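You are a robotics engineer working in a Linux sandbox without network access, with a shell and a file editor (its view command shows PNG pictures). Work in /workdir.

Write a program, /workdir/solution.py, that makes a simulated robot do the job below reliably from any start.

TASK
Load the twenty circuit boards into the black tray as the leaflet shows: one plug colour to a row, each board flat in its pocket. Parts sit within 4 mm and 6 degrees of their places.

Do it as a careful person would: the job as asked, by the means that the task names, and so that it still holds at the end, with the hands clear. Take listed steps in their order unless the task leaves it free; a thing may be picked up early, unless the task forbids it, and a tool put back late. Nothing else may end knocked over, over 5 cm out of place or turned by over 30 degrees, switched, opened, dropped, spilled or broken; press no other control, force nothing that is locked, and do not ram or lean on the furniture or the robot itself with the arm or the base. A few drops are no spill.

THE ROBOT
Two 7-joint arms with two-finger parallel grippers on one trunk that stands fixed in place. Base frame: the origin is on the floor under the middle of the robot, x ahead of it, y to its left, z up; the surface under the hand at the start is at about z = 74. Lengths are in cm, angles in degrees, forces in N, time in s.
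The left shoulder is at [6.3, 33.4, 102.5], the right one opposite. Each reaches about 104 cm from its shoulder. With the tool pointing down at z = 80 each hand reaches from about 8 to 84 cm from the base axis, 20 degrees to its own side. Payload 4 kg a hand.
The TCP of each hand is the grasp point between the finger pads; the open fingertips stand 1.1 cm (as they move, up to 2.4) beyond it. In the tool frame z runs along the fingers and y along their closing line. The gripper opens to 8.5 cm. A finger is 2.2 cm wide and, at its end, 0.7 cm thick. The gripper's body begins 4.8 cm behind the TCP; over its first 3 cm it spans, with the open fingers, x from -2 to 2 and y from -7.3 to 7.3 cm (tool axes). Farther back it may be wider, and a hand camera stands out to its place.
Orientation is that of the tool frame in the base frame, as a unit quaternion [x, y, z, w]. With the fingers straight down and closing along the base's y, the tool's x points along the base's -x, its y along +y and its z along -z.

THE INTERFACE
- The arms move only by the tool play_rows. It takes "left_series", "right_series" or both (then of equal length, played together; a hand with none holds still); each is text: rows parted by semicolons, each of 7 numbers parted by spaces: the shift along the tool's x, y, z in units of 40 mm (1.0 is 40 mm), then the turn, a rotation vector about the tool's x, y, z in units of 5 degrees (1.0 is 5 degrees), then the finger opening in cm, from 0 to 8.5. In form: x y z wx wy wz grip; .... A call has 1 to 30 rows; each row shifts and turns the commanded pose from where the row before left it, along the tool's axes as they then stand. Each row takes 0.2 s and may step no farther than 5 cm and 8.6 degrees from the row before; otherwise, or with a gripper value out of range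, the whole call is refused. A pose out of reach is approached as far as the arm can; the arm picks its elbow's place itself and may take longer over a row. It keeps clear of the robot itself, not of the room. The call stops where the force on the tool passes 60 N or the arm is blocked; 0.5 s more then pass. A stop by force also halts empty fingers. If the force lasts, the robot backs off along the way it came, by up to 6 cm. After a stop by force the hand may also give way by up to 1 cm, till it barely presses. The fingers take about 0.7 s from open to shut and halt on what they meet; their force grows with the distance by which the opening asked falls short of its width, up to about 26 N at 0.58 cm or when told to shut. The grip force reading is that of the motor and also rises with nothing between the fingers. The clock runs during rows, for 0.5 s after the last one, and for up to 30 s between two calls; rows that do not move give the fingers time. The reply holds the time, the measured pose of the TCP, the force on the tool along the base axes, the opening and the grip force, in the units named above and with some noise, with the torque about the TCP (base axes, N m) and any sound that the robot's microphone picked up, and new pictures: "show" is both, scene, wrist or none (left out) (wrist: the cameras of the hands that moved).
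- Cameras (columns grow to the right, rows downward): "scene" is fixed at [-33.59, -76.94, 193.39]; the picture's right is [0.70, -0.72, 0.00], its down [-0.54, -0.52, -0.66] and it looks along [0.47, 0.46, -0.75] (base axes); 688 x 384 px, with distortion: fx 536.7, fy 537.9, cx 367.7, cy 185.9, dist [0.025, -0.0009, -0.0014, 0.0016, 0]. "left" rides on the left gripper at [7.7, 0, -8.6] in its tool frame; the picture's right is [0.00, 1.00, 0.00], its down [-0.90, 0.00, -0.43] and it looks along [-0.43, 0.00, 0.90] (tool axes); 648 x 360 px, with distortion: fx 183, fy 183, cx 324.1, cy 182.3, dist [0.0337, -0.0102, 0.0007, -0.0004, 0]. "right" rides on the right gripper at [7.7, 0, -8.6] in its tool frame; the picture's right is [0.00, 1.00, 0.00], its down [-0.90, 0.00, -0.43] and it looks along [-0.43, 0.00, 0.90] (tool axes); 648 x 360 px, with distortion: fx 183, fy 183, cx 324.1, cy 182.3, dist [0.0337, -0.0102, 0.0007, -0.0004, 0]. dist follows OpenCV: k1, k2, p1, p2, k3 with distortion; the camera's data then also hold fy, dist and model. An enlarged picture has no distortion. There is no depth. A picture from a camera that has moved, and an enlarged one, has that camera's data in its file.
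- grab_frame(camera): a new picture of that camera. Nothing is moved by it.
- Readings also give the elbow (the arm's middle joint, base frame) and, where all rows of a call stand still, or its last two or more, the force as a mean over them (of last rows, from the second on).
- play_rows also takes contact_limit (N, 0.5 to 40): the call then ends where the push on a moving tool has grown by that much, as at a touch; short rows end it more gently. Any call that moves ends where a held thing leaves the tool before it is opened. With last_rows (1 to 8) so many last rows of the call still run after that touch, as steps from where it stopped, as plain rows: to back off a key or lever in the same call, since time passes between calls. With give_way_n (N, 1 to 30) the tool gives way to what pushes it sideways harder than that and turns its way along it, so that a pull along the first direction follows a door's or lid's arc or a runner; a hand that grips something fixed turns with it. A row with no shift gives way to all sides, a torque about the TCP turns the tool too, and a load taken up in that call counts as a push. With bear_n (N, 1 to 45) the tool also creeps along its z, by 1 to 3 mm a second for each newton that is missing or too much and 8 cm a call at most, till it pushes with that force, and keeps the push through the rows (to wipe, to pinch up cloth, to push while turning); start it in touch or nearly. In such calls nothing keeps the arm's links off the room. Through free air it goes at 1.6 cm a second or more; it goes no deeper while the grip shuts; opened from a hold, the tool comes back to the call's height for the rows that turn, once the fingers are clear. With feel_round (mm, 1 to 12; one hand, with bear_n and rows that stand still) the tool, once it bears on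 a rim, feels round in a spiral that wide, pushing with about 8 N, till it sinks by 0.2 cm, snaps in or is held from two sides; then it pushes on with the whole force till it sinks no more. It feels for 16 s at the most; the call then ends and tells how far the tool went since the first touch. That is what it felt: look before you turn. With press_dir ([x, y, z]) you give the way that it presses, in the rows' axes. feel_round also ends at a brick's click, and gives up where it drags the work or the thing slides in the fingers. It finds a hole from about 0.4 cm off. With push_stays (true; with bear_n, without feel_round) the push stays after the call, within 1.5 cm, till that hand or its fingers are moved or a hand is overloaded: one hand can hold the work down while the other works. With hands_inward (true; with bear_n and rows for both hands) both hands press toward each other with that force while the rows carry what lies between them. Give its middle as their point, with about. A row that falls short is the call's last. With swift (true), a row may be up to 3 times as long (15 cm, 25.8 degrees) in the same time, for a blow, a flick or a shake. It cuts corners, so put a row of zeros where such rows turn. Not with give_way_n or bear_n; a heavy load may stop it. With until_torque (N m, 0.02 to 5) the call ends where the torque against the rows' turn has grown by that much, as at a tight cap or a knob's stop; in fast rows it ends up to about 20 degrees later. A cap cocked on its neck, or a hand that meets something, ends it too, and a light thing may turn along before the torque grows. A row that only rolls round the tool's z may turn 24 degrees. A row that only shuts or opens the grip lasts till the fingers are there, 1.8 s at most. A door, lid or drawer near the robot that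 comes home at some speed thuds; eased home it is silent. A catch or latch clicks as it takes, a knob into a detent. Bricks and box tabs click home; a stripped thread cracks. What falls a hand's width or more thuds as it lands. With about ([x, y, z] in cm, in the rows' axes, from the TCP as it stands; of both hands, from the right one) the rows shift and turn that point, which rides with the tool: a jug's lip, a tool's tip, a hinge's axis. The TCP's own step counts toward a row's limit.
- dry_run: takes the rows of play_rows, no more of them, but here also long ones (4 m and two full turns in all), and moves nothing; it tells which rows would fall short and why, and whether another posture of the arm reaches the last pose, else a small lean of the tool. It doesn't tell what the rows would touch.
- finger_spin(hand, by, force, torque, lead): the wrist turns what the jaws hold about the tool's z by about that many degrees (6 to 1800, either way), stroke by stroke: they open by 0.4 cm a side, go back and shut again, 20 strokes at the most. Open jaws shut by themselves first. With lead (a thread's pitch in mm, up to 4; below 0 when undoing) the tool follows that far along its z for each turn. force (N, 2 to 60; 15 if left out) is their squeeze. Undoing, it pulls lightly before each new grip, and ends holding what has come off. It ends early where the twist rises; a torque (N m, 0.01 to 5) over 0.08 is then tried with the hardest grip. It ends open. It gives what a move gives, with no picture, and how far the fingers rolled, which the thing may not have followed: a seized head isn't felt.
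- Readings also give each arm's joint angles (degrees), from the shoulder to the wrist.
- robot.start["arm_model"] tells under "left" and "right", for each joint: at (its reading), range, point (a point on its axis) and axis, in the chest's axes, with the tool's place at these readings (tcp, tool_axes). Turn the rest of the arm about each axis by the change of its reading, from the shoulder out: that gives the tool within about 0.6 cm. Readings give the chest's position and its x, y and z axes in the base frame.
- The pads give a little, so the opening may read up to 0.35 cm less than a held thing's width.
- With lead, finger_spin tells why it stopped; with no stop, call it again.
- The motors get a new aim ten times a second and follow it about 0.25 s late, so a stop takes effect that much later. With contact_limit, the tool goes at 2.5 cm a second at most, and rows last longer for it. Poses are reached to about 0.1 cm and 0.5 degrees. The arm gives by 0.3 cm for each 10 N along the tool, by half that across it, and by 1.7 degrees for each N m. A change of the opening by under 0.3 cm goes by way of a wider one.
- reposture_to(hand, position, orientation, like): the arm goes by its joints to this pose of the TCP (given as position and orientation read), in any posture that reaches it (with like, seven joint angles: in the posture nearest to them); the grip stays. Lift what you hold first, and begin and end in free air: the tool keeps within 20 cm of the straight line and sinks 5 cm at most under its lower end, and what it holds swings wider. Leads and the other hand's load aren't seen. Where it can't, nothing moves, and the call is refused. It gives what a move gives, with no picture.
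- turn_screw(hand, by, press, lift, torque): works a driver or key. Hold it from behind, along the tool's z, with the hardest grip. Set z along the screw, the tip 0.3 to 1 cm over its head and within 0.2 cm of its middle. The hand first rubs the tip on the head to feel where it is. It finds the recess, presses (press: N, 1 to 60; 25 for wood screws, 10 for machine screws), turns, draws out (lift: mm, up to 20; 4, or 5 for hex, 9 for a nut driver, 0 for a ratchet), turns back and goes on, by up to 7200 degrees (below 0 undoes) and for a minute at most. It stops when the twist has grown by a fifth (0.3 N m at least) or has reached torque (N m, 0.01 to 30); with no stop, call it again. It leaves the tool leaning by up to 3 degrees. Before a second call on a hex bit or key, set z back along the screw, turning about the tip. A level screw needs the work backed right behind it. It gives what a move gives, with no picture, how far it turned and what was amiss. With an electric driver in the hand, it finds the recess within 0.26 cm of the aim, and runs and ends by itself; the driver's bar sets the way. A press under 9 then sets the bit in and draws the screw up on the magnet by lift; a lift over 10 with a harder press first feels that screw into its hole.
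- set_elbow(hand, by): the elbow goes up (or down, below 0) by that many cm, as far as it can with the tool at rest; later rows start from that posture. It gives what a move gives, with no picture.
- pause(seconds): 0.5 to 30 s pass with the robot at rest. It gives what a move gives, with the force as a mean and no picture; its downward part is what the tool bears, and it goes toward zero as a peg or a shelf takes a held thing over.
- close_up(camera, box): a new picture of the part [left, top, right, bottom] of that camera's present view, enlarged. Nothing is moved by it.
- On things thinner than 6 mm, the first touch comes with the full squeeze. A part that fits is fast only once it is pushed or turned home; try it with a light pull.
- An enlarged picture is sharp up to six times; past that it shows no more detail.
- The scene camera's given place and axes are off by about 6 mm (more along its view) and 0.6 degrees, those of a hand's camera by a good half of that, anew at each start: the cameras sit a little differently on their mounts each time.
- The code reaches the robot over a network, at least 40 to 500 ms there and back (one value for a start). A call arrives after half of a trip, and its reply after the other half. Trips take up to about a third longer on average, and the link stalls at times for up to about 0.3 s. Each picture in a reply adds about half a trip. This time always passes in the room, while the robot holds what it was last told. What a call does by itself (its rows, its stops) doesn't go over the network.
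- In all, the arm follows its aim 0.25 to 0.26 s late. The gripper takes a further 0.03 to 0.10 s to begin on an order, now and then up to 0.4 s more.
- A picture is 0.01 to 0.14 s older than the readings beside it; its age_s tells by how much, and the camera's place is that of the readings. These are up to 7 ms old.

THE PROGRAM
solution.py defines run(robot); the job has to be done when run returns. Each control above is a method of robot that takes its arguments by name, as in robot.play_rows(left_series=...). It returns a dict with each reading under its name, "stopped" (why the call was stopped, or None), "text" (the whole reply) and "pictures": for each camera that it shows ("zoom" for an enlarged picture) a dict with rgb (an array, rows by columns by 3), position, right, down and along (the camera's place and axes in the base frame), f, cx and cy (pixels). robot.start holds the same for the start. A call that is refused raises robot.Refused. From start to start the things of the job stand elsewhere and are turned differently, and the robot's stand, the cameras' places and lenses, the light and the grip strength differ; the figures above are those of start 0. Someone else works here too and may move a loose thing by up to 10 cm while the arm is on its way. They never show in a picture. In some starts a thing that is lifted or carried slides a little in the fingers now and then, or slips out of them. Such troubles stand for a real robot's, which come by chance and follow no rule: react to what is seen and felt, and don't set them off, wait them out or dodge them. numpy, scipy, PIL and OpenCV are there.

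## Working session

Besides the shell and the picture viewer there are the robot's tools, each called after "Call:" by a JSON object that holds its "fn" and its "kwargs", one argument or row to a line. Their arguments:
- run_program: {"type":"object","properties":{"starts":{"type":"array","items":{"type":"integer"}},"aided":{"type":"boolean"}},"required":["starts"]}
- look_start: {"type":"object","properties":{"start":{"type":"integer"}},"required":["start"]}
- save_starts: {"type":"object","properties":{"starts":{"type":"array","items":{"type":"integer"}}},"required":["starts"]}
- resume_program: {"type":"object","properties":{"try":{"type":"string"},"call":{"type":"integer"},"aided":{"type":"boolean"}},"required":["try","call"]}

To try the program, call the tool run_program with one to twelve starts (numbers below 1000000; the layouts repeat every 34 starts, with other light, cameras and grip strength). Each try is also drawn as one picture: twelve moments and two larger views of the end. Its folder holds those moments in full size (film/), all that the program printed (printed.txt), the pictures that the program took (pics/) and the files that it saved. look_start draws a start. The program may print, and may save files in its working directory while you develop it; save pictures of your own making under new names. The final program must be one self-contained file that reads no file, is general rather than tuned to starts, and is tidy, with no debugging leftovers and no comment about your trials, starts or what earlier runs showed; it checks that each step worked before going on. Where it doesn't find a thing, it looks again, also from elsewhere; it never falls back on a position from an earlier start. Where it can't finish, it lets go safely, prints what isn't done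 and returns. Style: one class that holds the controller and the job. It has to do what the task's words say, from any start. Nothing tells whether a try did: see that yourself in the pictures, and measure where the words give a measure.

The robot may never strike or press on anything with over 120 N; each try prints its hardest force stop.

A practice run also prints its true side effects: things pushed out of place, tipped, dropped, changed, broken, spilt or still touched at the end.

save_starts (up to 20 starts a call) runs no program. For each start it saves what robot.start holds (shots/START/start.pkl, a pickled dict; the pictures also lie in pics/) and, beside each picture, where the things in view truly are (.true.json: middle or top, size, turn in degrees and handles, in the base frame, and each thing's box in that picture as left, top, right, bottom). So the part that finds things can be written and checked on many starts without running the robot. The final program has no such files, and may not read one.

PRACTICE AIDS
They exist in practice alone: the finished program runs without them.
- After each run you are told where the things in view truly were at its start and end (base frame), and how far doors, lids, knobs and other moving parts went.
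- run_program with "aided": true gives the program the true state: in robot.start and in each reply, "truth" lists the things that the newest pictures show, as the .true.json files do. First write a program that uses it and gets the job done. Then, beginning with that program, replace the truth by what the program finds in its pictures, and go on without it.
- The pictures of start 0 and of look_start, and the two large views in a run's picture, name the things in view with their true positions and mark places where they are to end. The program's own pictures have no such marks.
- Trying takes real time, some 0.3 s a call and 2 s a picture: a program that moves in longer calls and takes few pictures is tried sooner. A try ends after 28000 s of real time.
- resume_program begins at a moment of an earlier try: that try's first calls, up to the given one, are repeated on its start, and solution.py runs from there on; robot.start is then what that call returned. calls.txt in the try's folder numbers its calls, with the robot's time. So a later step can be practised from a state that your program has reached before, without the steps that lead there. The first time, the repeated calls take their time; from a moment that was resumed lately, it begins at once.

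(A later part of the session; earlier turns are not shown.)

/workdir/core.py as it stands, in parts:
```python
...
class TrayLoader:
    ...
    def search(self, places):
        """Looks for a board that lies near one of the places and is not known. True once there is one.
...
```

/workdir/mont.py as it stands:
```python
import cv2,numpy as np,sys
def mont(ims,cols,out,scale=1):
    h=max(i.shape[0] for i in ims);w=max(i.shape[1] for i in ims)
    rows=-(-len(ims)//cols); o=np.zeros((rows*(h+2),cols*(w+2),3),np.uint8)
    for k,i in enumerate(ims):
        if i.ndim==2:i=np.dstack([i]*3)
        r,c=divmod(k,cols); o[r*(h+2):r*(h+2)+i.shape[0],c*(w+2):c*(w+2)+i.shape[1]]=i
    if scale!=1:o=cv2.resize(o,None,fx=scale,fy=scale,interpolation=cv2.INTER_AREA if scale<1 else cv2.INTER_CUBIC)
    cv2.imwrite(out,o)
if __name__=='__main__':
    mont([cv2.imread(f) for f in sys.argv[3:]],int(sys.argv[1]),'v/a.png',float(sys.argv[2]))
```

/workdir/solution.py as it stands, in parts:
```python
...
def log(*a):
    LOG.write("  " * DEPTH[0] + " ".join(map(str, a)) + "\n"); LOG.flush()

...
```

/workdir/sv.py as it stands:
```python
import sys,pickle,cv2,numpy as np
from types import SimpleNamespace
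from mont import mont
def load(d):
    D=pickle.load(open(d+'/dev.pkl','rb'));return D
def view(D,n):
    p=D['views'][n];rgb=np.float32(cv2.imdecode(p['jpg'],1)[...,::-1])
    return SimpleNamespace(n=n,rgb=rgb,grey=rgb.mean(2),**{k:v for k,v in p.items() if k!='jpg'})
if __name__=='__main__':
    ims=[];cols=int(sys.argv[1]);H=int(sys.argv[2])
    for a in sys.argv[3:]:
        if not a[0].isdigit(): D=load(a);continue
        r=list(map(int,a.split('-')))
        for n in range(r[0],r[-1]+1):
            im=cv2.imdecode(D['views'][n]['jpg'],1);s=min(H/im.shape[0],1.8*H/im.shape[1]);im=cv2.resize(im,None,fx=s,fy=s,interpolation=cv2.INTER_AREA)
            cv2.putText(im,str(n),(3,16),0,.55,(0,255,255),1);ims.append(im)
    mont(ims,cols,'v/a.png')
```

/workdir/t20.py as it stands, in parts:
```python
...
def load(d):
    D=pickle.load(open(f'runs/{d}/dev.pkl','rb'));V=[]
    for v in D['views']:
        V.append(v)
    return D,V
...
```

View /workdir/v/a.png

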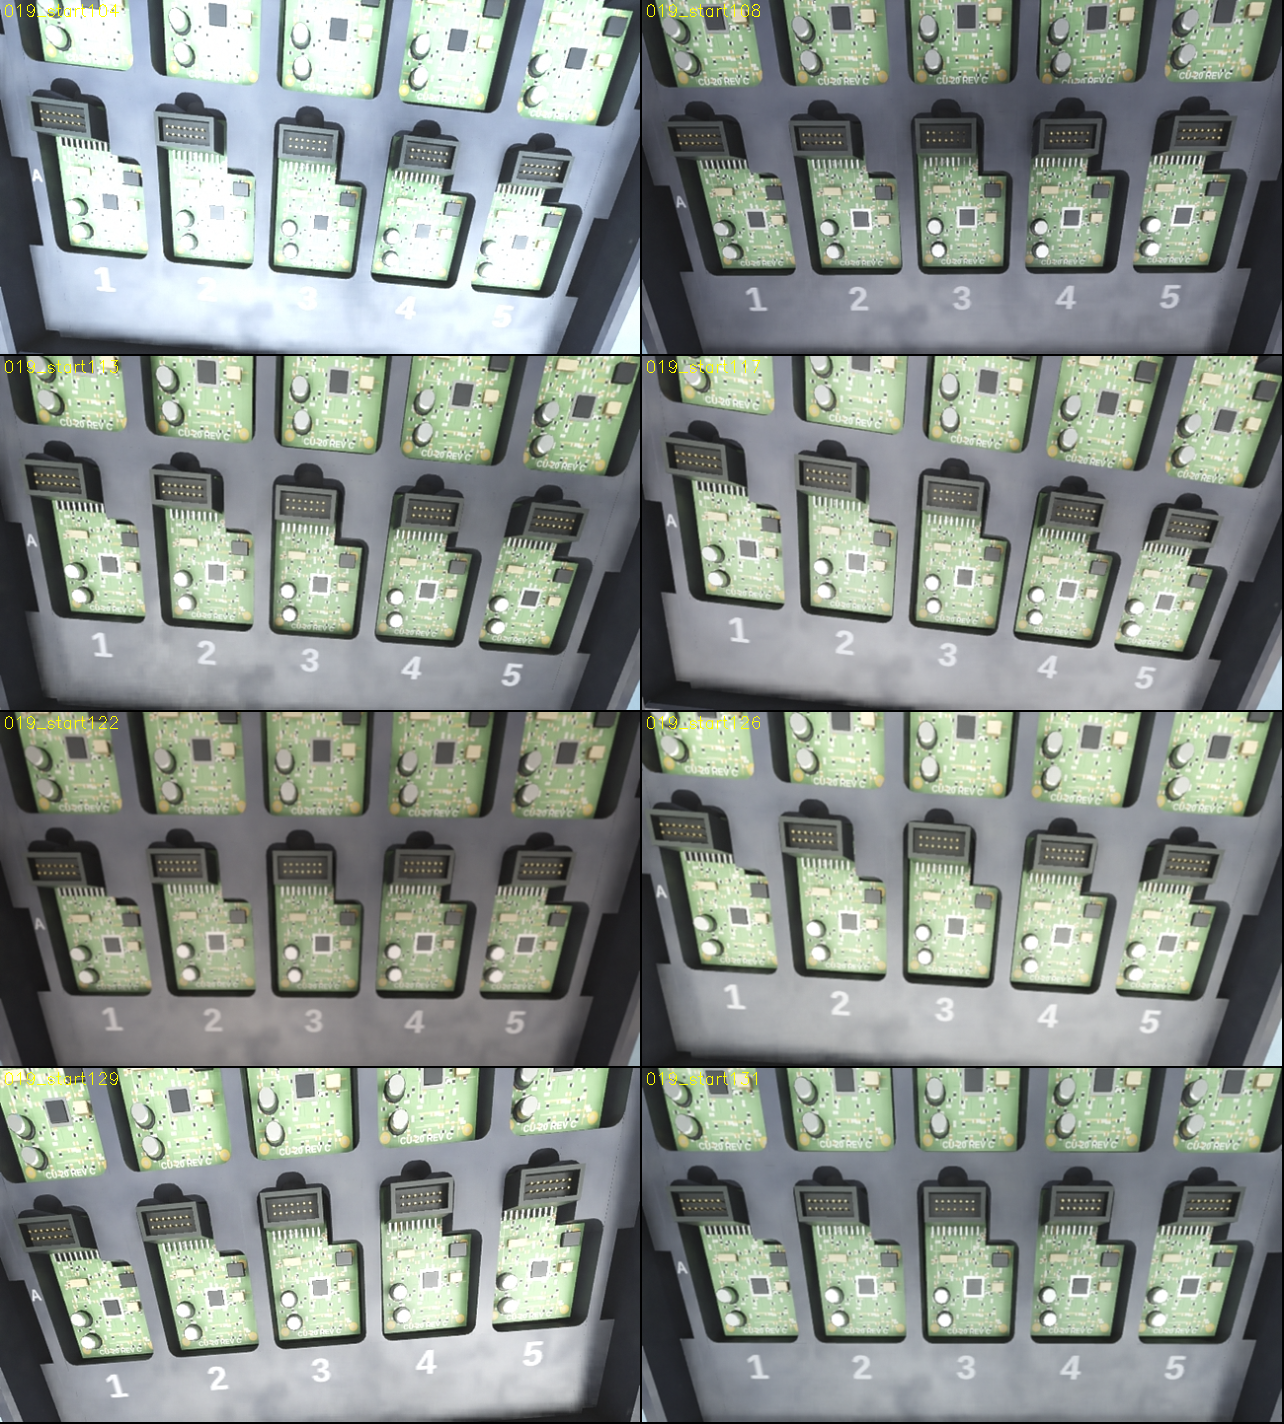

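View /workdir/v/b.png

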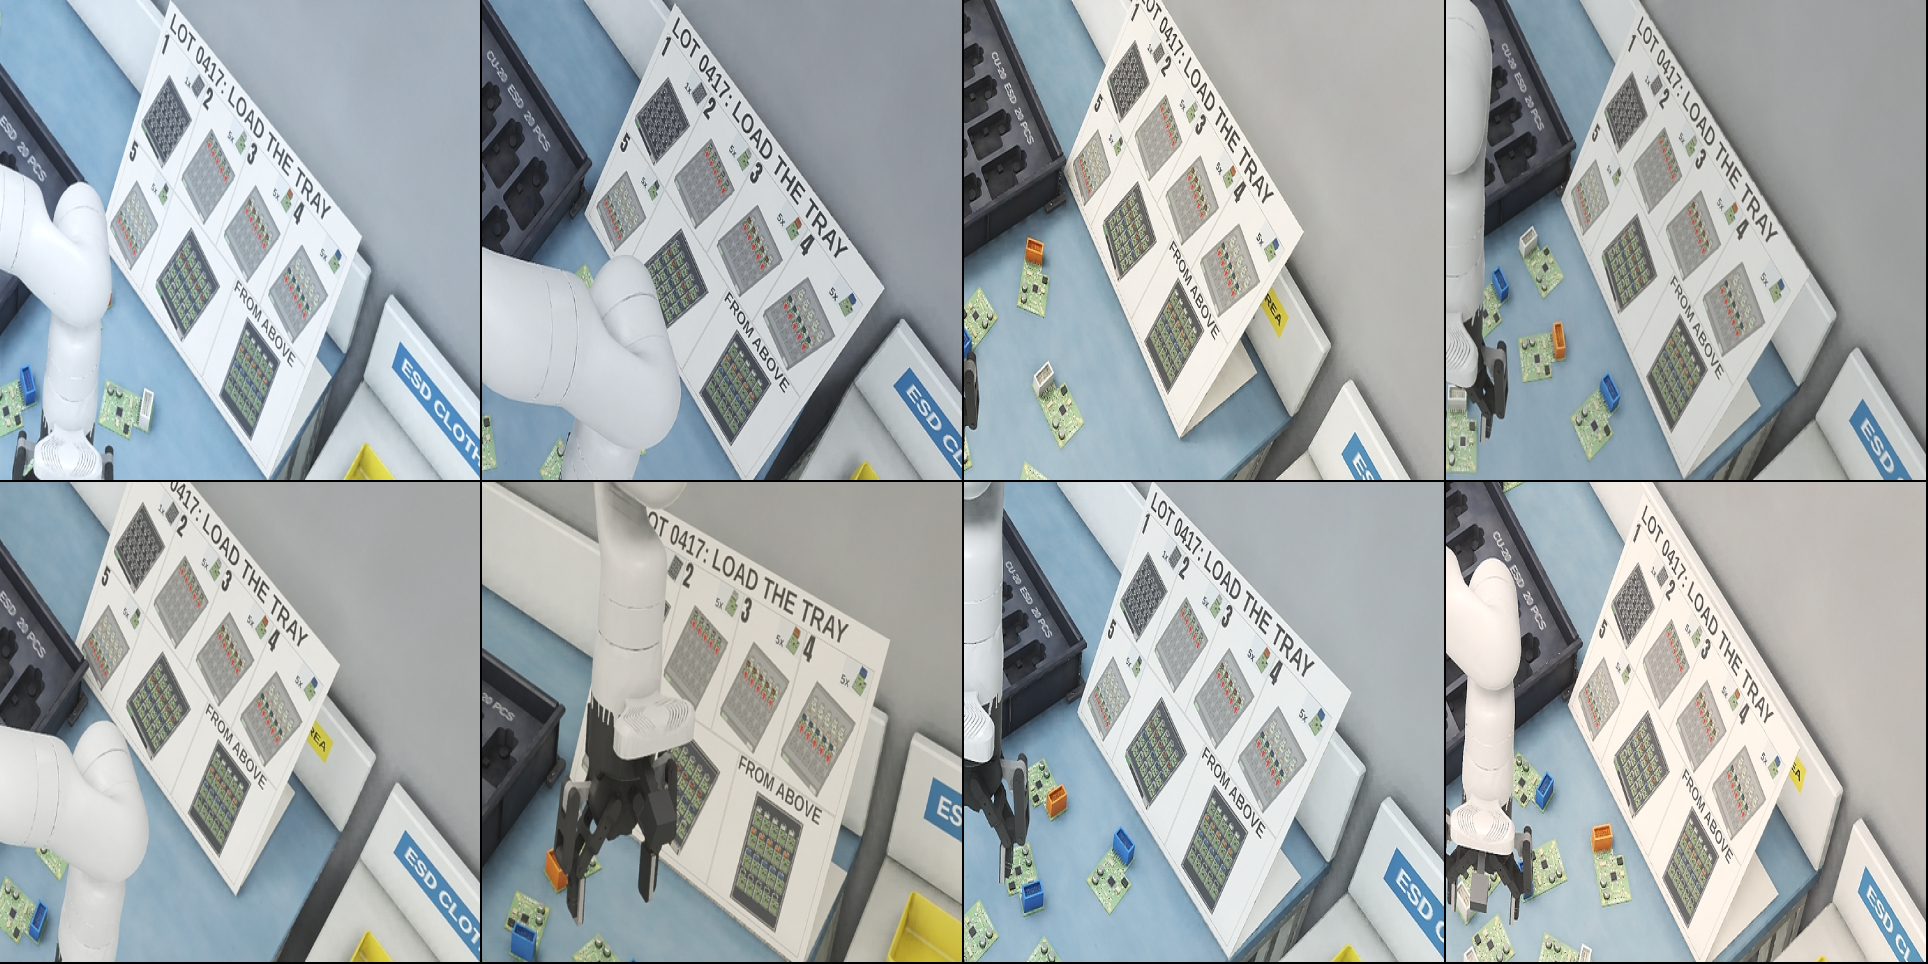

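```bash
cd /workdir && for d in runs/019_*; do echo -n "$d  "; grep -o "fits view[0-9]* \[[0-9, ]*\]" $d/log.txt | python3 -c "
import sys,re,numpy as np
v=[max([0]+list(map(int,re.findall(r'\d+',l.split('[')[1])))) for l in sys.stdin]
print(len(v),np.percentile(v,[0,2,5,10,25,50,100]))"; done; grep TRAYFIT runs/019_start104/log.txt | cut -c1-140 | head -40
```

```text
runs/019_start104  148 [ 0.   17.82 25.   35.   44.   49.   55.  ]
runs/019_start108  123 [33. 35. 39. 45. 48. 50. 55.]
runs/019_start113  120 [40.   43.   45.95 47.   49.   51.   55.  ]
runs/019_start117  131 [38.  40.6 42.5 44.  47.  49.  55. ]
runs/019_start122  127 [31. 44. 44. 45. 47. 50. 54.]
runs/019_start126  124 [39.  40.  43.  43.3 46.  50.  55. ]
runs/019_start129  120 [38.   42.38 45.95 46.   49.   51.   55.  ]
runs/019_start131  120 [41.   43.38 45.95 47.   49.   52.   55.  ]
  TRAYFIT view2 n12 [-0.2  -0.18 -0.  ] local [-0.2  -0.18] sum 160.00 min 17.00
    TRAYFIT view42 n1 [-0.    0.02  0.02] local [-0.    0.02] sum 53.00 min 0.00
    TRAYFIT view43 n1 [-0.    0.03  0.  ] local [-0.    0.03] sum 67.00 min 0.00
    TRAYFIT view44 n1 [ 0.01 -0.01 -0.02] local [ 0.01 -0.01] sum 95.00 min 0.00
    TRAYFIT view45 n1 [ 0.   -0.02  0.01] local [ 0.   -0.02] sum 90.00 min 0.00
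    TRAYFIT view46 n1 [-0.03  0.01  0.01] local [-0.03  0.01] sum 63.00 min 0.00
    TRAYFIT view47 n1 [ 0.01 -0.   -0.01] local [ 0.01 -0.  ] sum 79.00 min 0.00
    TRAYFIT view48 n1 [-0.01  0.    0.01] local [-0.01  0.  ] sum 94.00 min 0.00
    TRAYFIT view83 n1 [ 0.08 -0.13  0.01] local [ 0.08 -0.13] sum 56.00 min 0.00
    TRAYFIT view84 n1 [-0.07  0.11 -0.01] local [-0.07  0.11] sum 89.00 min 0.00
    TRAYFIT view85 n1 [-0.01  0.02 -0.01] local [-0.01  0.02] sum 100.00 min 0.00
    TRAYFIT view86 n1 [ 0.02 -0.01 -0.02] local [ 0.02 -0.01] sum 86.00 min 0.00
    TRAYFIT view87 n1 [-0.01 -0.   -0.  ] local [-0.01 -0.  ] sum 50.00 min 0.00
    TRAYFIT view88 n1 [ 0.02 -0.08  0.01] local [ 0.02 -0.08] sum 19.00 min 0.00
    TRAYFIT view90 n1 [-0.   -0.04  0.  ] local [-0.   -0.04] sum 48.00 min 0.00
      TRAYFIT view104 n1 [-0.07  0.13 -0.05] local [-0.07  0.13] sum 44.00 min 0.00
      TRAYFIT view110 n1 [ 0.06 -0.03  0.02] local [ 0.06 -0.02] sum 36.00 min 0.00
      TRAYFIT view116 n1 [ 0.01 -0.    0.1 ] local [0.01 0.03] sum 22.00 min 0.00
      TRAYFIT view122 n1 [-0.03  0.   -0.15] local [-0.02 -0.04] sum 22.00 min 0.00
      TRAYFIT view128 n1 [ 0.08 -0.05  0.02] local [ 0.08 -0.04] sum 14.00 min 0.00
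      TRAYFIT view134 n1 [ 0.1  -0.05  0.16] local [ 0.1  -0.04] sum 37.00 min 0.00
      TRAYFIT view140 n1 [-0.11  0.07 -0.18] local [-0.14  0.08] sum 37.00 min 0.00
      TRAYFIT view146 n1 [ 0.02 -0.02  0.09] local [ 0.02 -0.01] sum 48.00 min 0.00
      TRAYFIT view152 n1 [ 0.01 -0.   -0.02] local [ 0.01 -0.  ] sum 56.00 min 0.00
      TRAYFIT view158 n1 [ 0.08 -0.05  0.05] local [ 0.08 -0.04] sum 41.00 min 0.00
      TRAYFIT view164 n1 [ 0.01 -0.03  0.02] local [ 0.01 -0.03] sum 42.00 min 0.00
      TRAYFIT view170 n1 [-0.01  0.05  0.01] local [-0.01  0.05] sum 49.00 min 0.00
      TRAYFIT view176 n1 [-0.09  0.03 -0.03] local [-0.09  0.04] sum 39.00 min 0.00
      TRAYFIT view187 n1 [-0.01 -0.03 -0.01] local [-0.01 -0.03] sum 65.00 min 0.00
      TRAYFIT view194 n1 [ 0.02  0.02 -0.02] local [0.02 0.03] sum 58.00 min 0.00
      TRAYFIT view200 n1 [-0.01  0.   -0.01] local [-0.01  0.01] sum 29.00 min 0.00
      TRAYFIT view206 n1 [ 0.12 -0.05  0.13] local [ 0.11 -0.07] sum 28.00 min 0.00
      TRAYFIT view217 n1 [-0.01  0.01 -0.09] local [-0.01  0.02] sum 38.00 min 0.00
      TRAYFIT view223 n1 [-0.01 -0.01  0.02] local [-0.01 -0.01] sum 37.00 min 0.00
      TRAYFIT view229 n1 [-0.1   0.06  0.03] local [-0.09  0.05] sum 25.00 min 0.00
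  TRAYFIT view232 n1 [ 0.   -0.01 -0.07] local [ 0.01 -0.02] sum 53.00 min 0.00
  TRAYFIT view238 n1 [ 0.    0.   -0.01] local [0. 0.] sum 54.00 min 0.00
  TRAYFIT view244 n1 [-0.01 -0.02 -0.  ] local [-0.01 -0.02] sum 56.00 min 0.00
  TRAYFIT view250 n1 [ 0.01  0.01 -0.  ] local [0.01 0.01] sum 45.00 min 0.00
```

Call:
{"fn": "save_starts", "kwargs": {
  "starts": [200,201,202,203,204,205,206,207,208,209,210,211,212,213,214,215,216,217,218,219]
}}

```text
shots/200: start.pkl, pics/000_scene.true.json, pics/000_right.true.json, pics/000_left.true.json
shots/201: start.pkl, pics/000_scene.true.json, pics/000_right.true.json, pics/000_left.true.json
shots/202: start.pkl, pics/000_scene.true.json, pics/000_right.true.json, pics/000_left.true.json
shots/203: start.pkl, pics/000_scene.true.json, pics/000_right.true.json, pics/000_left.true.json
shots/204: start.pkl, pics/000_scene.true.json, pics/000_right.true.json, pics/000_left.true.json
shots/205: start.pkl, pics/000_scene.true.json, pics/000_right.true.json, pics/000_left.true.json
shots/206: start.pkl, pics/000_scene.true.json, pics/000_right.true.json, pics/000_left.true.json
shots/207: start.pkl, pics/000_scene.true.json, pics/000_right.true.json, pics/000_left.true.json
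shots/208: start.pkl, pics/000_scene.true.json, pics/000_right.true.json, pics/000_left.true.json
shots/209: start.pkl, pics/000_scene.true.json, pics/000_right.true.json, pics/000_left.true.json
shots/210: start.pkl, pics/000_scene.true.json, pics/000_right.true.json, pics/000_left.true.json
shots/211: start.pkl, pics/000_scene.true.json, pics/000_right.true.json, pics/000_left.true.json
shots/212: start.pkl, pics/000_scene.true.json, pics/000_right.true.json, pics/000_left.true.json
shots/213: start.pkl, pics/000_scene.true.json, pics/000_right.true.json, pics/000_left.true.json
shots/214: start.pkl, pics/000_scene.true.json, pics/000_right.true.json, pics/000_left.true.json
shots/215: start.pkl, pics/000_scene.true.json, pics/000_right.true.json, pics/000_left.true.json
shots/216: start.pkl, pics/000_scene.true.json, pics/000_right.true.json, pics/000_left.true.json
shots/217: start.pkl, pics/000_scene.true.json, pics/000_right.true.json, pics/000_left.true.json
shots/218: start.pkl, pics/000_scene.true.json, pics/000_right.true.json, pics/000_left.true.json
shots/219: start.pkl, pics/000_scene.true.json, pics/000_right.true.json, pics/000_left.true.json
```

```bash
cd /workdir && grep -n "^ *board \|^ *tray " runs/019_start104/log.txt | cut -c1-120; grep -n "fits view" runs/019_start104/log.txt | python3 -c "
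import sys,re
for l in sys.stdin:
    m=re.search(r'view(\d+) \[([\d, ]*)\]',l); v=max([0]+list(map(int,re.findall(r'\d+',m.group(2)))))
    if v<33: print(' '.join(l.split())[:150])
"; python3 sv.py 4 220 runs/019_start104 0-1 14-31
```

```text
134:  board <black P(91.84 6.34 74.04 y42.0 t0.0) pk=None> 0.77
135:  board <blue P(80.49 20.14 74.04 y-168.0 t0.0) pk=None> 0.77
136:  board <white P(67.32 19.02 74.04 y-24.0 t0.0) pk=None> 0.83
137:  board <blue P(52.16 21.59 74.04 y108.0 t0.0) pk=None> 0.79
138:  board <black P(41.45 29.64 74.04 y6.0 t0.0) pk=None> 0.71
139:  board <orange P(27.65 34.04 74.04 y6.0 t0.0) pk=None> 0.59
140:  board <orange P(32.85 17.04 74.04 y6.0 t0.0) pk=None> 0.51
141:  board <black P(63.26 45.70 74.04 y-174.0 t0.0) pk=None> 0.75
142:  board <black P(49.99 41.50 74.04 y-78.0 t0.0) pk=None> 0.79
143:  board <orange P(44.99 56.30 74.04 y-78.0 t0.0) pk=None> 0.74
144:  board <orange P(75.38 -39.23 74.04 y-18.0 t0.0) pk=None> 0.78
145:  board <white P(70.71 -52.79 74.04 y-66.0 t0.0) pk=None> 0.75
146:  board <blue P(55.19 -49.10 74.04 y-78.0 t0.0) pk=None> 0.74
147:  board <blue P(55.72 -37.78 74.04 y-24.0 t0.0) pk=None> 0.75
148:  board <white P(43.39 -51.68 74.04 y156.0 t0.0) pk=None> 0.64
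149:  board <white P(63.64 -66.33 74.04 y-30.0 t0.0) pk=None> 0.75
150:  board <blue P(31.09 -50.06 74.04 y-168.0 t0.0) pk=None> 0.67
151:  board <orange P(39.25 -62.90 74.04 y-6.0 t0.0) pk=None> 0.67
152:  board <black P(26.98 -64.32 74.04 y-132.0 t0.0) pk=None> 0.55
153:  tray P(55.05 -9.93 78.54 y-0.0 t0.0) [array([ 0.07,  0.33, -0.3 , -0.31,  0.16,  0.19]), array([ 0.14, -0.14, -0.3
425: fits view94 []
482: fits view103 [18] P(71.90 -24.85 81.55 y-0.3 t0.5)
578: fits view114 [10] P(63.63 -66.29 77.08 y-28.5 t0.4)
587: fits view115 [15] P(71.93 -9.91 81.51 y-0.3 t0.3)
598: fits view117 [24] P(71.83 -9.91 77.54 y0.2 t0.2)
784: fits view137 [26, 26, 12] P(32.64 17.07 74.09 y3.7 t0.6)
818: fits view141 [23] P(60.73 -24.63 77.23 y-0.5 t0.2)
826: fits view142 [29, 0, 14] P(60.73 -24.59 77.17 y-0.4 t0.6)
860: fits view145 [24, 24, 9, 8, 17] P(60.42 -17.19 81.63 y0.2 t0.3) P(71.89 -24.64 77.08 y0.2 t0.4)
872: fits view147 [25, 25, 12, 0, 0] P(60.70 -17.31 77.39 y-0.2 t0.3)
1588: fits view226 [30, 30, 30] P(91.52 6.24 74.05 y43.7 t0.3)
1663: fits view239 [27, 26, 9, 24, 8] P(60.73 4.86 77.13 y-0.0 t0.6) P(60.70 -2.55 77.12 y-0.2 t0.8)
1666: fits view240 [25, 6, 0] P(60.73 -24.66 77.08 y-0.2 t0.4)
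```

View /workdir/v/a.png

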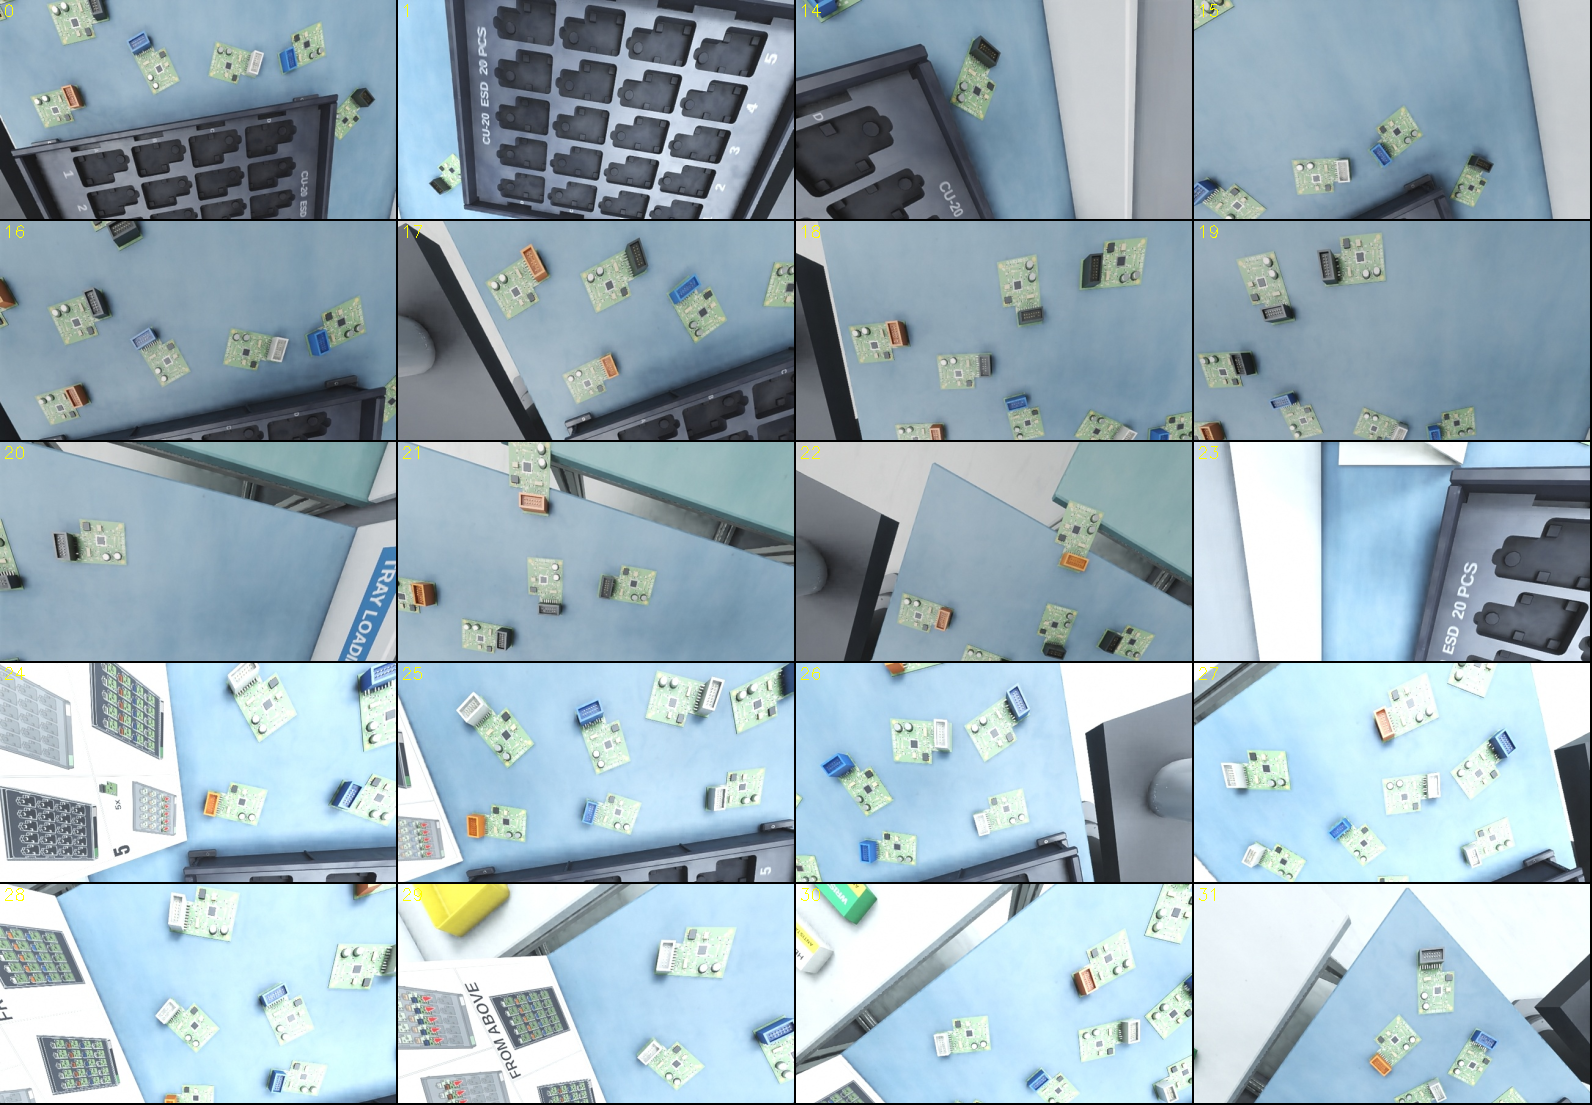

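Call:
{"fn": "save_starts", "kwargs": {
  "starts": [104,221,222,223,224,225,226,227,228,229,230,231,232,233,234,235,236,237,238,239]
}}

```text
shots/104: start.pkl, pics/000_scene.true.json, pics/000_right.true.json, pics/000_left.true.json
shots/221: start.pkl, pics/000_scene.true.json, pics/000_right.true.json, pics/000_left.true.json
shots/222: start.pkl, pics/000_scene.true.json, pics/000_right.true.json, pics/000_left.true.json
shots/223: start.pkl, pics/000_scene.true.json, pics/000_right.true.json, pics/000_left.true.json
shots/224: start.pkl, pics/000_scene.true.json, pics/000_right.true.json, pics/000_left.true.json
shots/225: start.pkl, pics/000_scene.true.json, pics/000_right.true.json, pics/000_left.true.json
shots/226: start.pkl, pics/000_scene.true.json, pics/000_right.true.json, pics/000_left.true.json
shots/227: start.pkl, pics/000_scene.true.json, pics/000_right.true.json, pics/000_left.true.json
shots/228: start.pkl, pics/000_scene.true.json, pics/000_right.true.json, pics/000_left.true.json
shots/229: start.pkl, pics/000_scene.true.json, pics/000_right.true.json, pics/000_left.true.json
shots/230: start.pkl, pics/000_scene.true.json, pics/000_right.true.json, pics/000_left.true.json
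shots/231: start.pkl, pics/000_scene.true.json, pics/000_right.true.json, pics/000_left.true.json
shots/232: start.pkl, pics/000_scene.true.json, pics/000_right.true.json, pics/000_left.true.json
shots/233: start.pkl, pics/000_scene.true.json, pics/000_right.true.json, pics/000_left.true.json
shots/234: start.pkl, pics/000_scene.true.json, pics/000_right.true.json, pics/000_left.true.json
shots/235: start.pkl, pics/000_scene.true.json, pics/000_right.true.json, pics/000_left.true.json
shots/236: start.pkl, pics/000_scene.true.json, pics/000_right.true.json, pics/000_left.true.json
shots/237: start.pkl, pics/000_scene.true.json, pics/000_right.true.json, pics/000_left.true.json
shots/238: start.pkl, pics/000_scene.true.json, pics/000_right.true.json, pics/000_left.true.json
shots/239: start.pkl, pics/000_scene.true.json, pics/000_right.true.json, pics/000_left.true.json
```

Call:
{"fn": "save_starts", "kwargs": {
  "starts": [240,241,242,243,244,245,246,247,248,249,250,251,252,253,254,255,256,257,258,259]
}}

```text
shots/240: start.pkl, pics/000_scene.true.json, pics/000_right.true.json, pics/000_left.true.json
shots/241: start.pkl, pics/000_scene.true.json, pics/000_right.true.json, pics/000_left.true.json
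shots/242: start.pkl, pics/000_scene.true.json, pics/000_right.true.json, pics/000_left.true.json
shots/243: start.pkl, pics/000_scene.true.json, pics/000_right.true.json, pics/000_left.true.json
shots/244: start.pkl, pics/000_scene.true.json, pics/000_right.true.json, pics/000_left.true.json
shots/245: start.pkl, pics/000_scene.true.json, pics/000_right.true.json, pics/000_left.true.json
shots/246: start.pkl, pics/000_scene.true.json, pics/000_right.true.json, pics/000_left.true.json
shots/247: start.pkl, pics/000_scene.true.json, pics/000_right.true.json, pics/000_left.true.json
shots/248: start.pkl, pics/000_scene.true.json, pics/000_right.true.json, pics/000_left.true.json
shots/249: start.pkl, pics/000_scene.true.json, pics/000_right.true.json, pics/000_left.true.json
shots/250: start.pkl, pics/000_scene.true.json, pics/000_right.true.json, pics/000_left.true.json
shots/251: start.pkl, pics/000_scene.true.json, pics/000_right.true.json, pics/000_left.true.json
shots/252: start.pkl, pics/000_scene.true.json, pics/000_right.true.json, pics/000_left.true.json
shots/253: start.pkl, pics/000_scene.true.json, pics/000_right.true.json, pics/000_left.true.json
shots/254: start.pkl, pics/000_scene.true.json, pics/000_right.true.json, pics/000_left.true.json
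shots/255: start.pkl, pics/000_scene.true.json, pics/000_right.true.json, pics/000_left.true.json
shots/256: start.pkl, pics/000_scene.true.json, pics/000_right.true.json, pics/000_left.true.json
shots/257: start.pkl, pics/000_scene.true.json, pics/000_right.true.json, pics/000_left.true.json
shots/258: start.pkl, pics/000_scene.true.json, pics/000_right.true.json, pics/000_left.true.json
shots/259: start.pkl, pics/000_scene.true.json, pics/000_right.true.json, pics/000_left.true.json
```

Call:
{"fn": "save_starts", "kwargs": {
  "starts": [260,261,262,263,264,265,266,267,268,269,270,271,272,273,274,275,276,277,278,279]
}}

```text
shots/260: start.pkl, pics/000_scene.true.json, pics/000_right.true.json, pics/000_left.true.json
shots/261: start.pkl, pics/000_scene.true.json, pics/000_right.true.json, pics/000_left.true.json
shots/262: start.pkl, pics/000_scene.true.json, pics/000_right.true.json, pics/000_left.true.json
shots/263: start.pkl, pics/000_scene.true.json, pics/000_right.true.json, pics/000_left.true.json
shots/264: start.pkl, pics/000_scene.true.json, pics/000_right.true.json, pics/000_left.true.json
shots/265: start.pkl, pics/000_scene.true.json, pics/000_right.true.json, pics/000_left.true.json
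shots/266: start.pkl, pics/000_scene.true.json, pics/000_right.true.json, pics/000_left.true.json
shots/267: start.pkl, pics/000_scene.true.json, pics/000_right.true.json, pics/000_left.true.json
shots/268: start.pkl, pics/000_scene.true.json, pics/000_right.true.json, pics/000_left.true.json
shots/269: start.pkl, pics/000_scene.true.json, pics/000_right.true.json, pics/000_left.true.json
shots/270: start.pkl, pics/000_scene.true.json, pics/000_right.true.json, pics/000_left.true.json
shots/271: start.pkl, pics/000_scene.true.json, pics/000_right.true.json, pics/000_left.true.json
shots/272: start.pkl, pics/000_scene.true.json, pics/000_right.true.json, pics/000_left.true.json
shots/273: start.pkl, pics/000_scene.true.json, pics/000_right.true.json, pics/000_left.true.json
shots/274: start.pkl, pics/000_scene.true.json, pics/000_right.true.json, pics/000_left.true.json
shots/275: start.pkl, pics/000_scene.true.json, pics/000_right.true.json, pics/000_left.true.json
shots/276: start.pkl, pics/000_scene.true.json, pics/000_right.true.json, pics/000_left.true.json
shots/277: start.pkl, pics/000_scene.true.json, pics/000_right.true.json, pics/000_left.true.json
shots/278: start.pkl, pics/000_scene.true.json, pics/000_right.true.json, pics/000_left.true.json
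shots/279: start.pkl, pics/000_scene.true.json, pics/000_right.true.json, pics/000_left.true.json
```

Call:
{"fn": "save_starts", "kwargs": {
  "starts": [280,281,282,283,284,285,286,287,288,289,290,291,292,293,294,295,296,297,298,299]
}}

```text
shots/280: start.pkl, pics/000_scene.true.json, pics/000_right.true.json, pics/000_left.true.json
shots/281: start.pkl, pics/000_scene.true.json, pics/000_right.true.json, pics/000_left.true.json
shots/282: start.pkl, pics/000_scene.true.json, pics/000_right.true.json, pics/000_left.true.json
shots/283: start.pkl, pics/000_scene.true.json, pics/000_right.true.json, pics/000_left.true.json
shots/284: start.pkl, pics/000_scene.true.json, pics/000_right.true.json, pics/000_left.true.json
shots/285: start.pkl, pics/000_scene.true.json, pics/000_right.true.json, pics/000_left.true.json
shots/286: start.pkl, pics/000_scene.true.json, pics/000_right.true.json, pics/000_left.true.json
shots/287: start.pkl, pics/000_scene.true.json, pics/000_right.true.json, pics/000_left.true.json
shots/288: start.pkl, pics/000_scene.true.json, pics/000_right.true.json, pics/000_left.true.json
shots/289: start.pkl, pics/000_scene.true.json, pics/000_right.true.json, pics/000_left.true.json
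shots/290: start.pkl, pics/000_scene.true.json, pics/000_right.true.json, pics/000_left.true.json
shots/291: start.pkl, pics/000_scene.true.json, pics/000_right.true.json, pics/000_left.true.json
shots/292: start.pkl, pics/000_scene.true.json, pics/000_right.true.json, pics/000_left.true.json
shots/293: start.pkl, pics/000_scene.true.json, pics/000_right.true.json, pics/000_left.true.json
shots/294: start.pkl, pics/000_scene.true.json, pics/000_right.true.json, pics/000_left.true.json
shots/295: start.pkl, pics/000_scene.true.json, pics/000_right.true.json, pics/000_left.true.json
shots/296: start.pkl, pics/000_scene.true.json, pics/000_right.true.json, pics/000_left.true.json
shots/297: start.pkl, pics/000_scene.true.json, pics/000_right.true.json, pics/000_left.true.json
shots/298: start.pkl, pics/000_scene.true.json, pics/000_right.true.json, pics/000_left.true.json
shots/299: start.pkl, pics/000_scene.true.json, pics/000_right.true.json, pics/000_left.true.json
```

```bash
cd /workdir && cat > screen.py <<'E'
import glob,pickle,numpy as np,cv2,os,sys
R=[]
for d in glob.glob('shots/*'):
    s=pickle.load(open(d+'/start.pkl','rb'))
    for h in ('left','right'):
        im=np.float32(s['pictures'][h]['rgb'])[:230]
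        b=cv2.GaussianBlur(im,(0,0),2)
        mat=(b[...,2]>b[...,0]*1.15)&(b[...,1]>b[...,0]*1.08)&(b.mean(2)>60)
        mat=cv2.erode(np.uint8(mat),np.ones((7,7)))>0
        if mat.sum()<200: print(d,h,'nomat');continue
        c=np.median(b[mat],0); noise=np.median(abs(im-b)[mat])
        g=im.mean(2); sharp=np.percentile(abs(cv2.Laplacian(cv2.GaussianBlur(g,(0,0),.5),-1)),99.5)/np.percentile(abs(cv2.Laplacian(cv2.GaussianBlur(g,(0,0),2),-1)),99.5)
        R.append((int(d.split('/')[1]),h,c.mean(),np.log(c[0]/c[2]),np.log(c[1]**2/c[0]/c[2]),noise,sharp,(im.min(2)>250).mean()))
for k,name in enumerate(['bright','red/blue','green','noise','sharp'],2):
    S=sorted(R,key=lambda r:r[k]); f=lambda r:'%d%s:%.2f'%(r[0],r[1][0],r[k])
    print(name,'LOW',*map(f,S[:7]),'\n   HIGH',*map(f,S[::-1][:9]),'median %.2f'%S[len(S)//2][k],len(S))
E
python3 screen.py
```

```text
bright LOW 204r:94.27 231r:117.51 20r:117.68 26l:117.87 205r:120.68 275l:121.38 239r:121.83 
   HIGH 257l:198.35 228r:193.23 248l:189.86 23l:189.22 248r:187.34 234l:180.75 284l:179.82 239l:178.91 223l:178.73 median 152.43 272
red/blue LOW 204r:-0.68 271r:-0.48 31r:-0.45 289r:-0.44 294r:-0.42 265r:-0.42 290l:-0.42 
   HIGH 275l:-0.17 206l:-0.17 204l:-0.17 38l:-0.17 232l:-0.18 252l:-0.18 284l:-0.18 243l:-0.18 221l:-0.18 median -0.27 272
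green LOW 204r:-0.02 243l:0.01 229r:0.02 27l:0.03 243r:0.03 296r:0.03 209r:0.03 
   HIGH 287l:0.20 258l:0.19 28l:0.19 297l:0.18 205l:0.18 251r:0.18 25l:0.17 227l:0.17 294l:0.17 median 0.10 272
noise LOW 258r:0.60 227r:0.61 12r:0.61 270r:0.62 286r:0.62 1r:0.63 275l:0.63 
   HIGH 204r:9.13 104r:1.02 27l:1.01 239l:0.98 271r:0.95 287l:0.94 257l:0.93 290l:0.92 31r:0.92 median 0.72 272
sharp LOW 268l:3.50 284l:3.58 1r:3.60 228l:3.64 18l:3.74 238r:3.88 253r:3.94 
   HIGH 22l:11.29 250r:11.15 293l:10.80 259l:10.79 272l:10.60 14r:10.58 274l:10.40 214r:10.35 25l:10.32 median 6.57 272
```

```bash
cd /workdir && cat > screen2.py <<'E'
import glob,pickle,numpy as np,cv2,os,sys
from mont import mont
R=[]
for d in glob.glob('shots/*'):
    s=pickle.load(open(d+'/start.pkl','rb'))
    for h in ('left','right'):
        im=np.float32(s['pictures'][h]['rgb'])
        R.append((int(d.split('/')[1]),h,(im.max(2)>252).mean(),np.percentile(im.mean(2),97),im.mean(),np.uint8(im)))
S=sorted(R,key=lambda r:-r[2])
print([(r[0],r[1][0],round(r[2],3),round(r[4])) for r in S[:24]])
S2=sorted(R,key=lambda r:r[3])
print([(r[0],r[1][0],round(r[3]),round(r[4])) for r in S2[:10]])
ims=[]
for r in S[:12]+S2[:4]:
    im=cv2.resize(r[5][...,::-1],None,fx=.55,fy=.55,interpolation=cv2.INTER_AREA); cv2.putText(im,'%d%s'%(r[0],r[1][0]),(3,16),0,.55,(0,0,255),1); ims.append(im)
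mont(ims,4,'v/a.png')
E
python3 screen2.py | sed 's/np.float64//g'
```

```text
[(1, 'l', (0.156), 128), (239, 'l', (0.14), 141), (257, 'l', (0.079), 153), (248, 'r', (0.07), 149), (206, 'l', (0.02), 131), (248, 'l', (0.016), 134), (234, 'l', (0.013), 138), (247, 'l', (0.012), 128), (10, 'l', (0.011), 123), (201, 'l', (0.011), 132), (291, 'l', (0.009), 133), (38, 'l', (0.009), 136), (32, 'l', (0.008), 123), (104, 'r', (0.007), 134), (24, 'r', (0.005), 119), (32, 'r', (0.005), 114), (216, 'l', (0.005), 128), (204, 'l', (0.004), 124), (251, 'l', (0.004), 119), (23, 'l', (0.003), 136), (287, 'l', (0.003), 125), (8, 'r', (0.002), 136), (229, 'r', (0.002), 126), (262, 'r', (0.001), 116)]
[(26, 'l', 158, 86), (231, 'r', 160, 90), (20, 'r', 169, 91), (224, 'r', 169, 98), (286, 'r', 169, 88), (211, 'l', 169, 94), (259, 'r', 170, 93), (27, 'r', 171, 98), (237, 'r', 171, 96), (227, 'r', 171, 89)]
```

View /workdir/v/a.png

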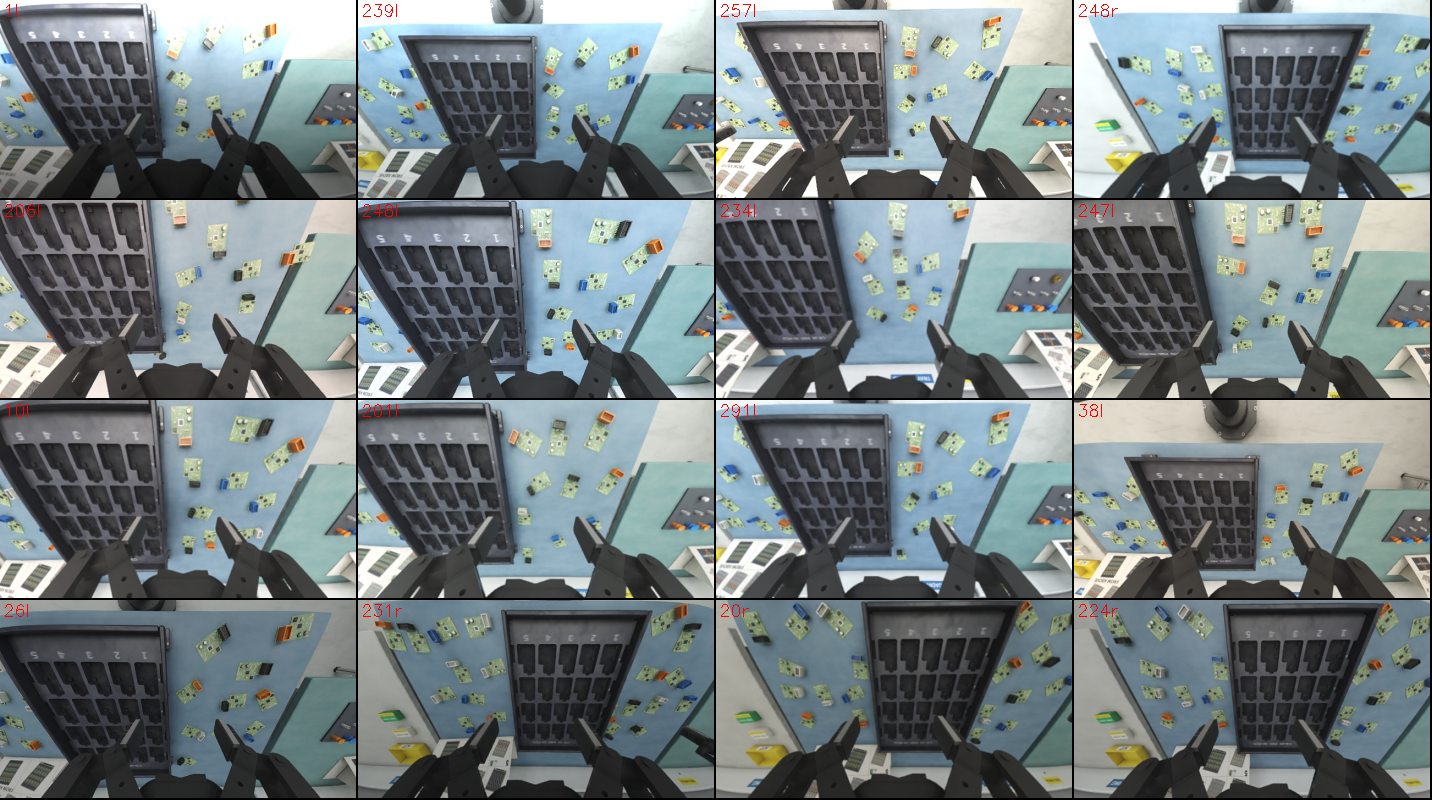

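```bash
cd /workdir && cat > screen2.py <<'E'
import glob,pickle,numpy as np,cv2,os,sys
from mont import mont
R=[]
for d in glob.glob('shots/*'):
    s=pickle.load(open(d+'/start.pkl','rb'))
    for h in ('left','right'):
        im=np.float32(s['pictures'][h]['rgb'])
        R.append((int(d.split('/')[1]),h,float(im[325:355,280:370].mean()),s[h+'_position'][2],im.mean(),np.uint8(im)))
S=sorted(R,key=lambda r:-r[2])
print([(r[0],r[1][0],round(r[2],1),r[3]) for r in S[:24]], S[len(S)//2][2])
print([(r[0],r[1][0],round(r[2],1),r[3]) for r in S[::-1][:8]])
ims=[]
for r in S[:12]:
    im=cv2.resize(r[5][...,::-1],None,fx=.5,fy=.5,interpolation=cv2.INTER_AREA); cv2.putText(im,'%d%s'%(r[0],r[1][0]),(3,16),0,.55,(0,0,255),1); ims.append(im)
mont(ims,4,'v/a.png')
E
python3 screen2.py | sed 's/np.float64//g'
```

```text
[(235, 'l', 140.7, 107.68), (256, 'l', 108.9, 103.77), (281, 'l', 105.7, 100.31), (285, 'r', 100.5, 107.37), (278, 'l', 99.8, 100.72), (253, 'r', 97.0, 104.48), (25, 'l', 90.0, 108.22), (257, 'r', 86.4, 100.38), (224, 'r', 83.7, 108.16), (262, 'r', 82.4, 99.57), (207, 'l', 79.0, 99.39), (201, 'l', 78.7, 103.76), (292, 'l', 76.5, 100.38), (240, 'r', 75.8, 100.25), (237, 'l', 74.9, 99.66), (8, 'r', 73.9, 107.55), (233, 'l', 73.6, 102.71), (215, 'l', 73.3, 105.95), (211, 'r', 70.6, 109.11), (210, 'r', 68.4, 104.97), (25, 'r', 67.3, 99.99), (23, 'l', 66.9, 99.36), (38, 'l', 66.4, 107.51), (264, 'r', 64.9, 104.88)] 48.056297302246094
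[(1, 'l', 19.9, 104.75), (255, 'r', 32.4, 109.43), (227, 'r', 33.2, 100.48), (278, 'r', 35.4, 108.77), (209, 'l', 35.8, 109.26), (258, 'r', 35.9, 102.29), (202, 'r', 36.2, 99.66), (250, 'l', 36.2, 106.88)]
```

View /workdir/v/a.png

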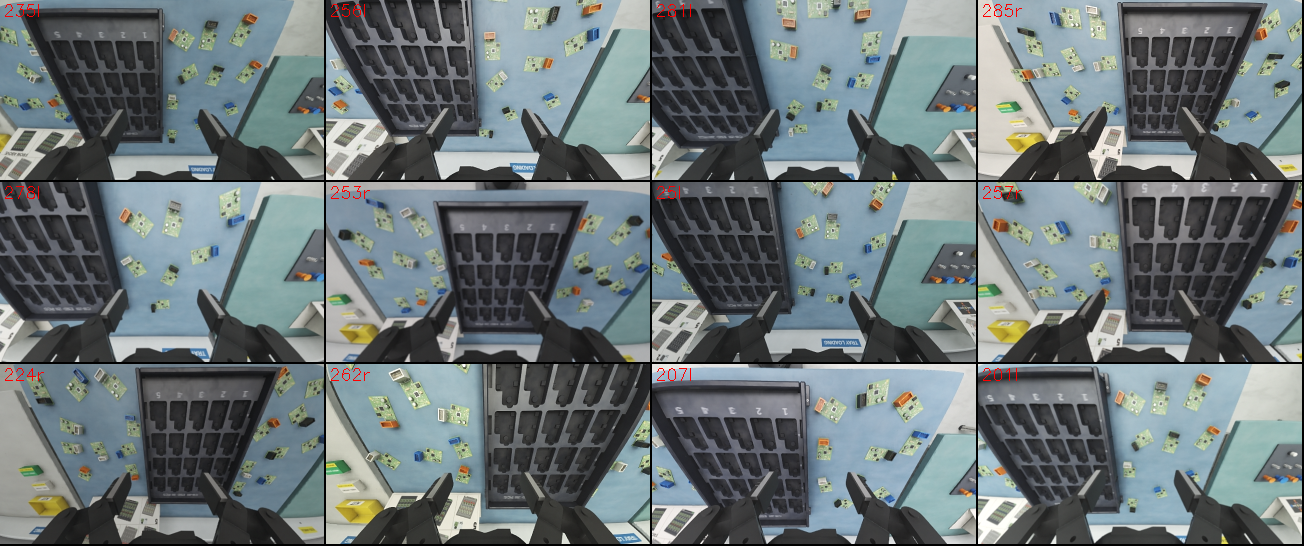

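```bash
cd /workdir && python3 mont.py 3 0.6 shots/104/pics/000_right.png shots/104/pics/000_left.png shots/204/pics/000_right.png shots/1/pics/000_left.png shots/228/pics/000_right.png shots/8/pics/000_right.png; ls runs | tr '\n' ' '
```

```text
003_start0 004_start0 006_start5 007_start12 007_start17 007_start4 007_start8 008_start0 009_start0 009_start3 009_start4 009_start8 010_start1 010_start2 010_start5 011_start0 011_start3 011_start4 011_start8 012_start0 012_start3 013_start1 013_start12 013_start16 013_start2 013_start22 013_start4 013_start7 013_start8 014_start10 014_start11 014_start5 014_start6 014_start9 015_start13 015_start14 015_start15 015_start17 015_start18 016_start19 016_start20 016_start21 016_start23 016_start24 016_start25 016_start26 017_start24 017_start27 017_start28 017_start29 017_start30 017_start31 017_start32 017_start33 018_start29 018_start63 019_start104 019_start108 019_start113 019_start117 019_start122 019_start126 019_start129 019_start131 
```

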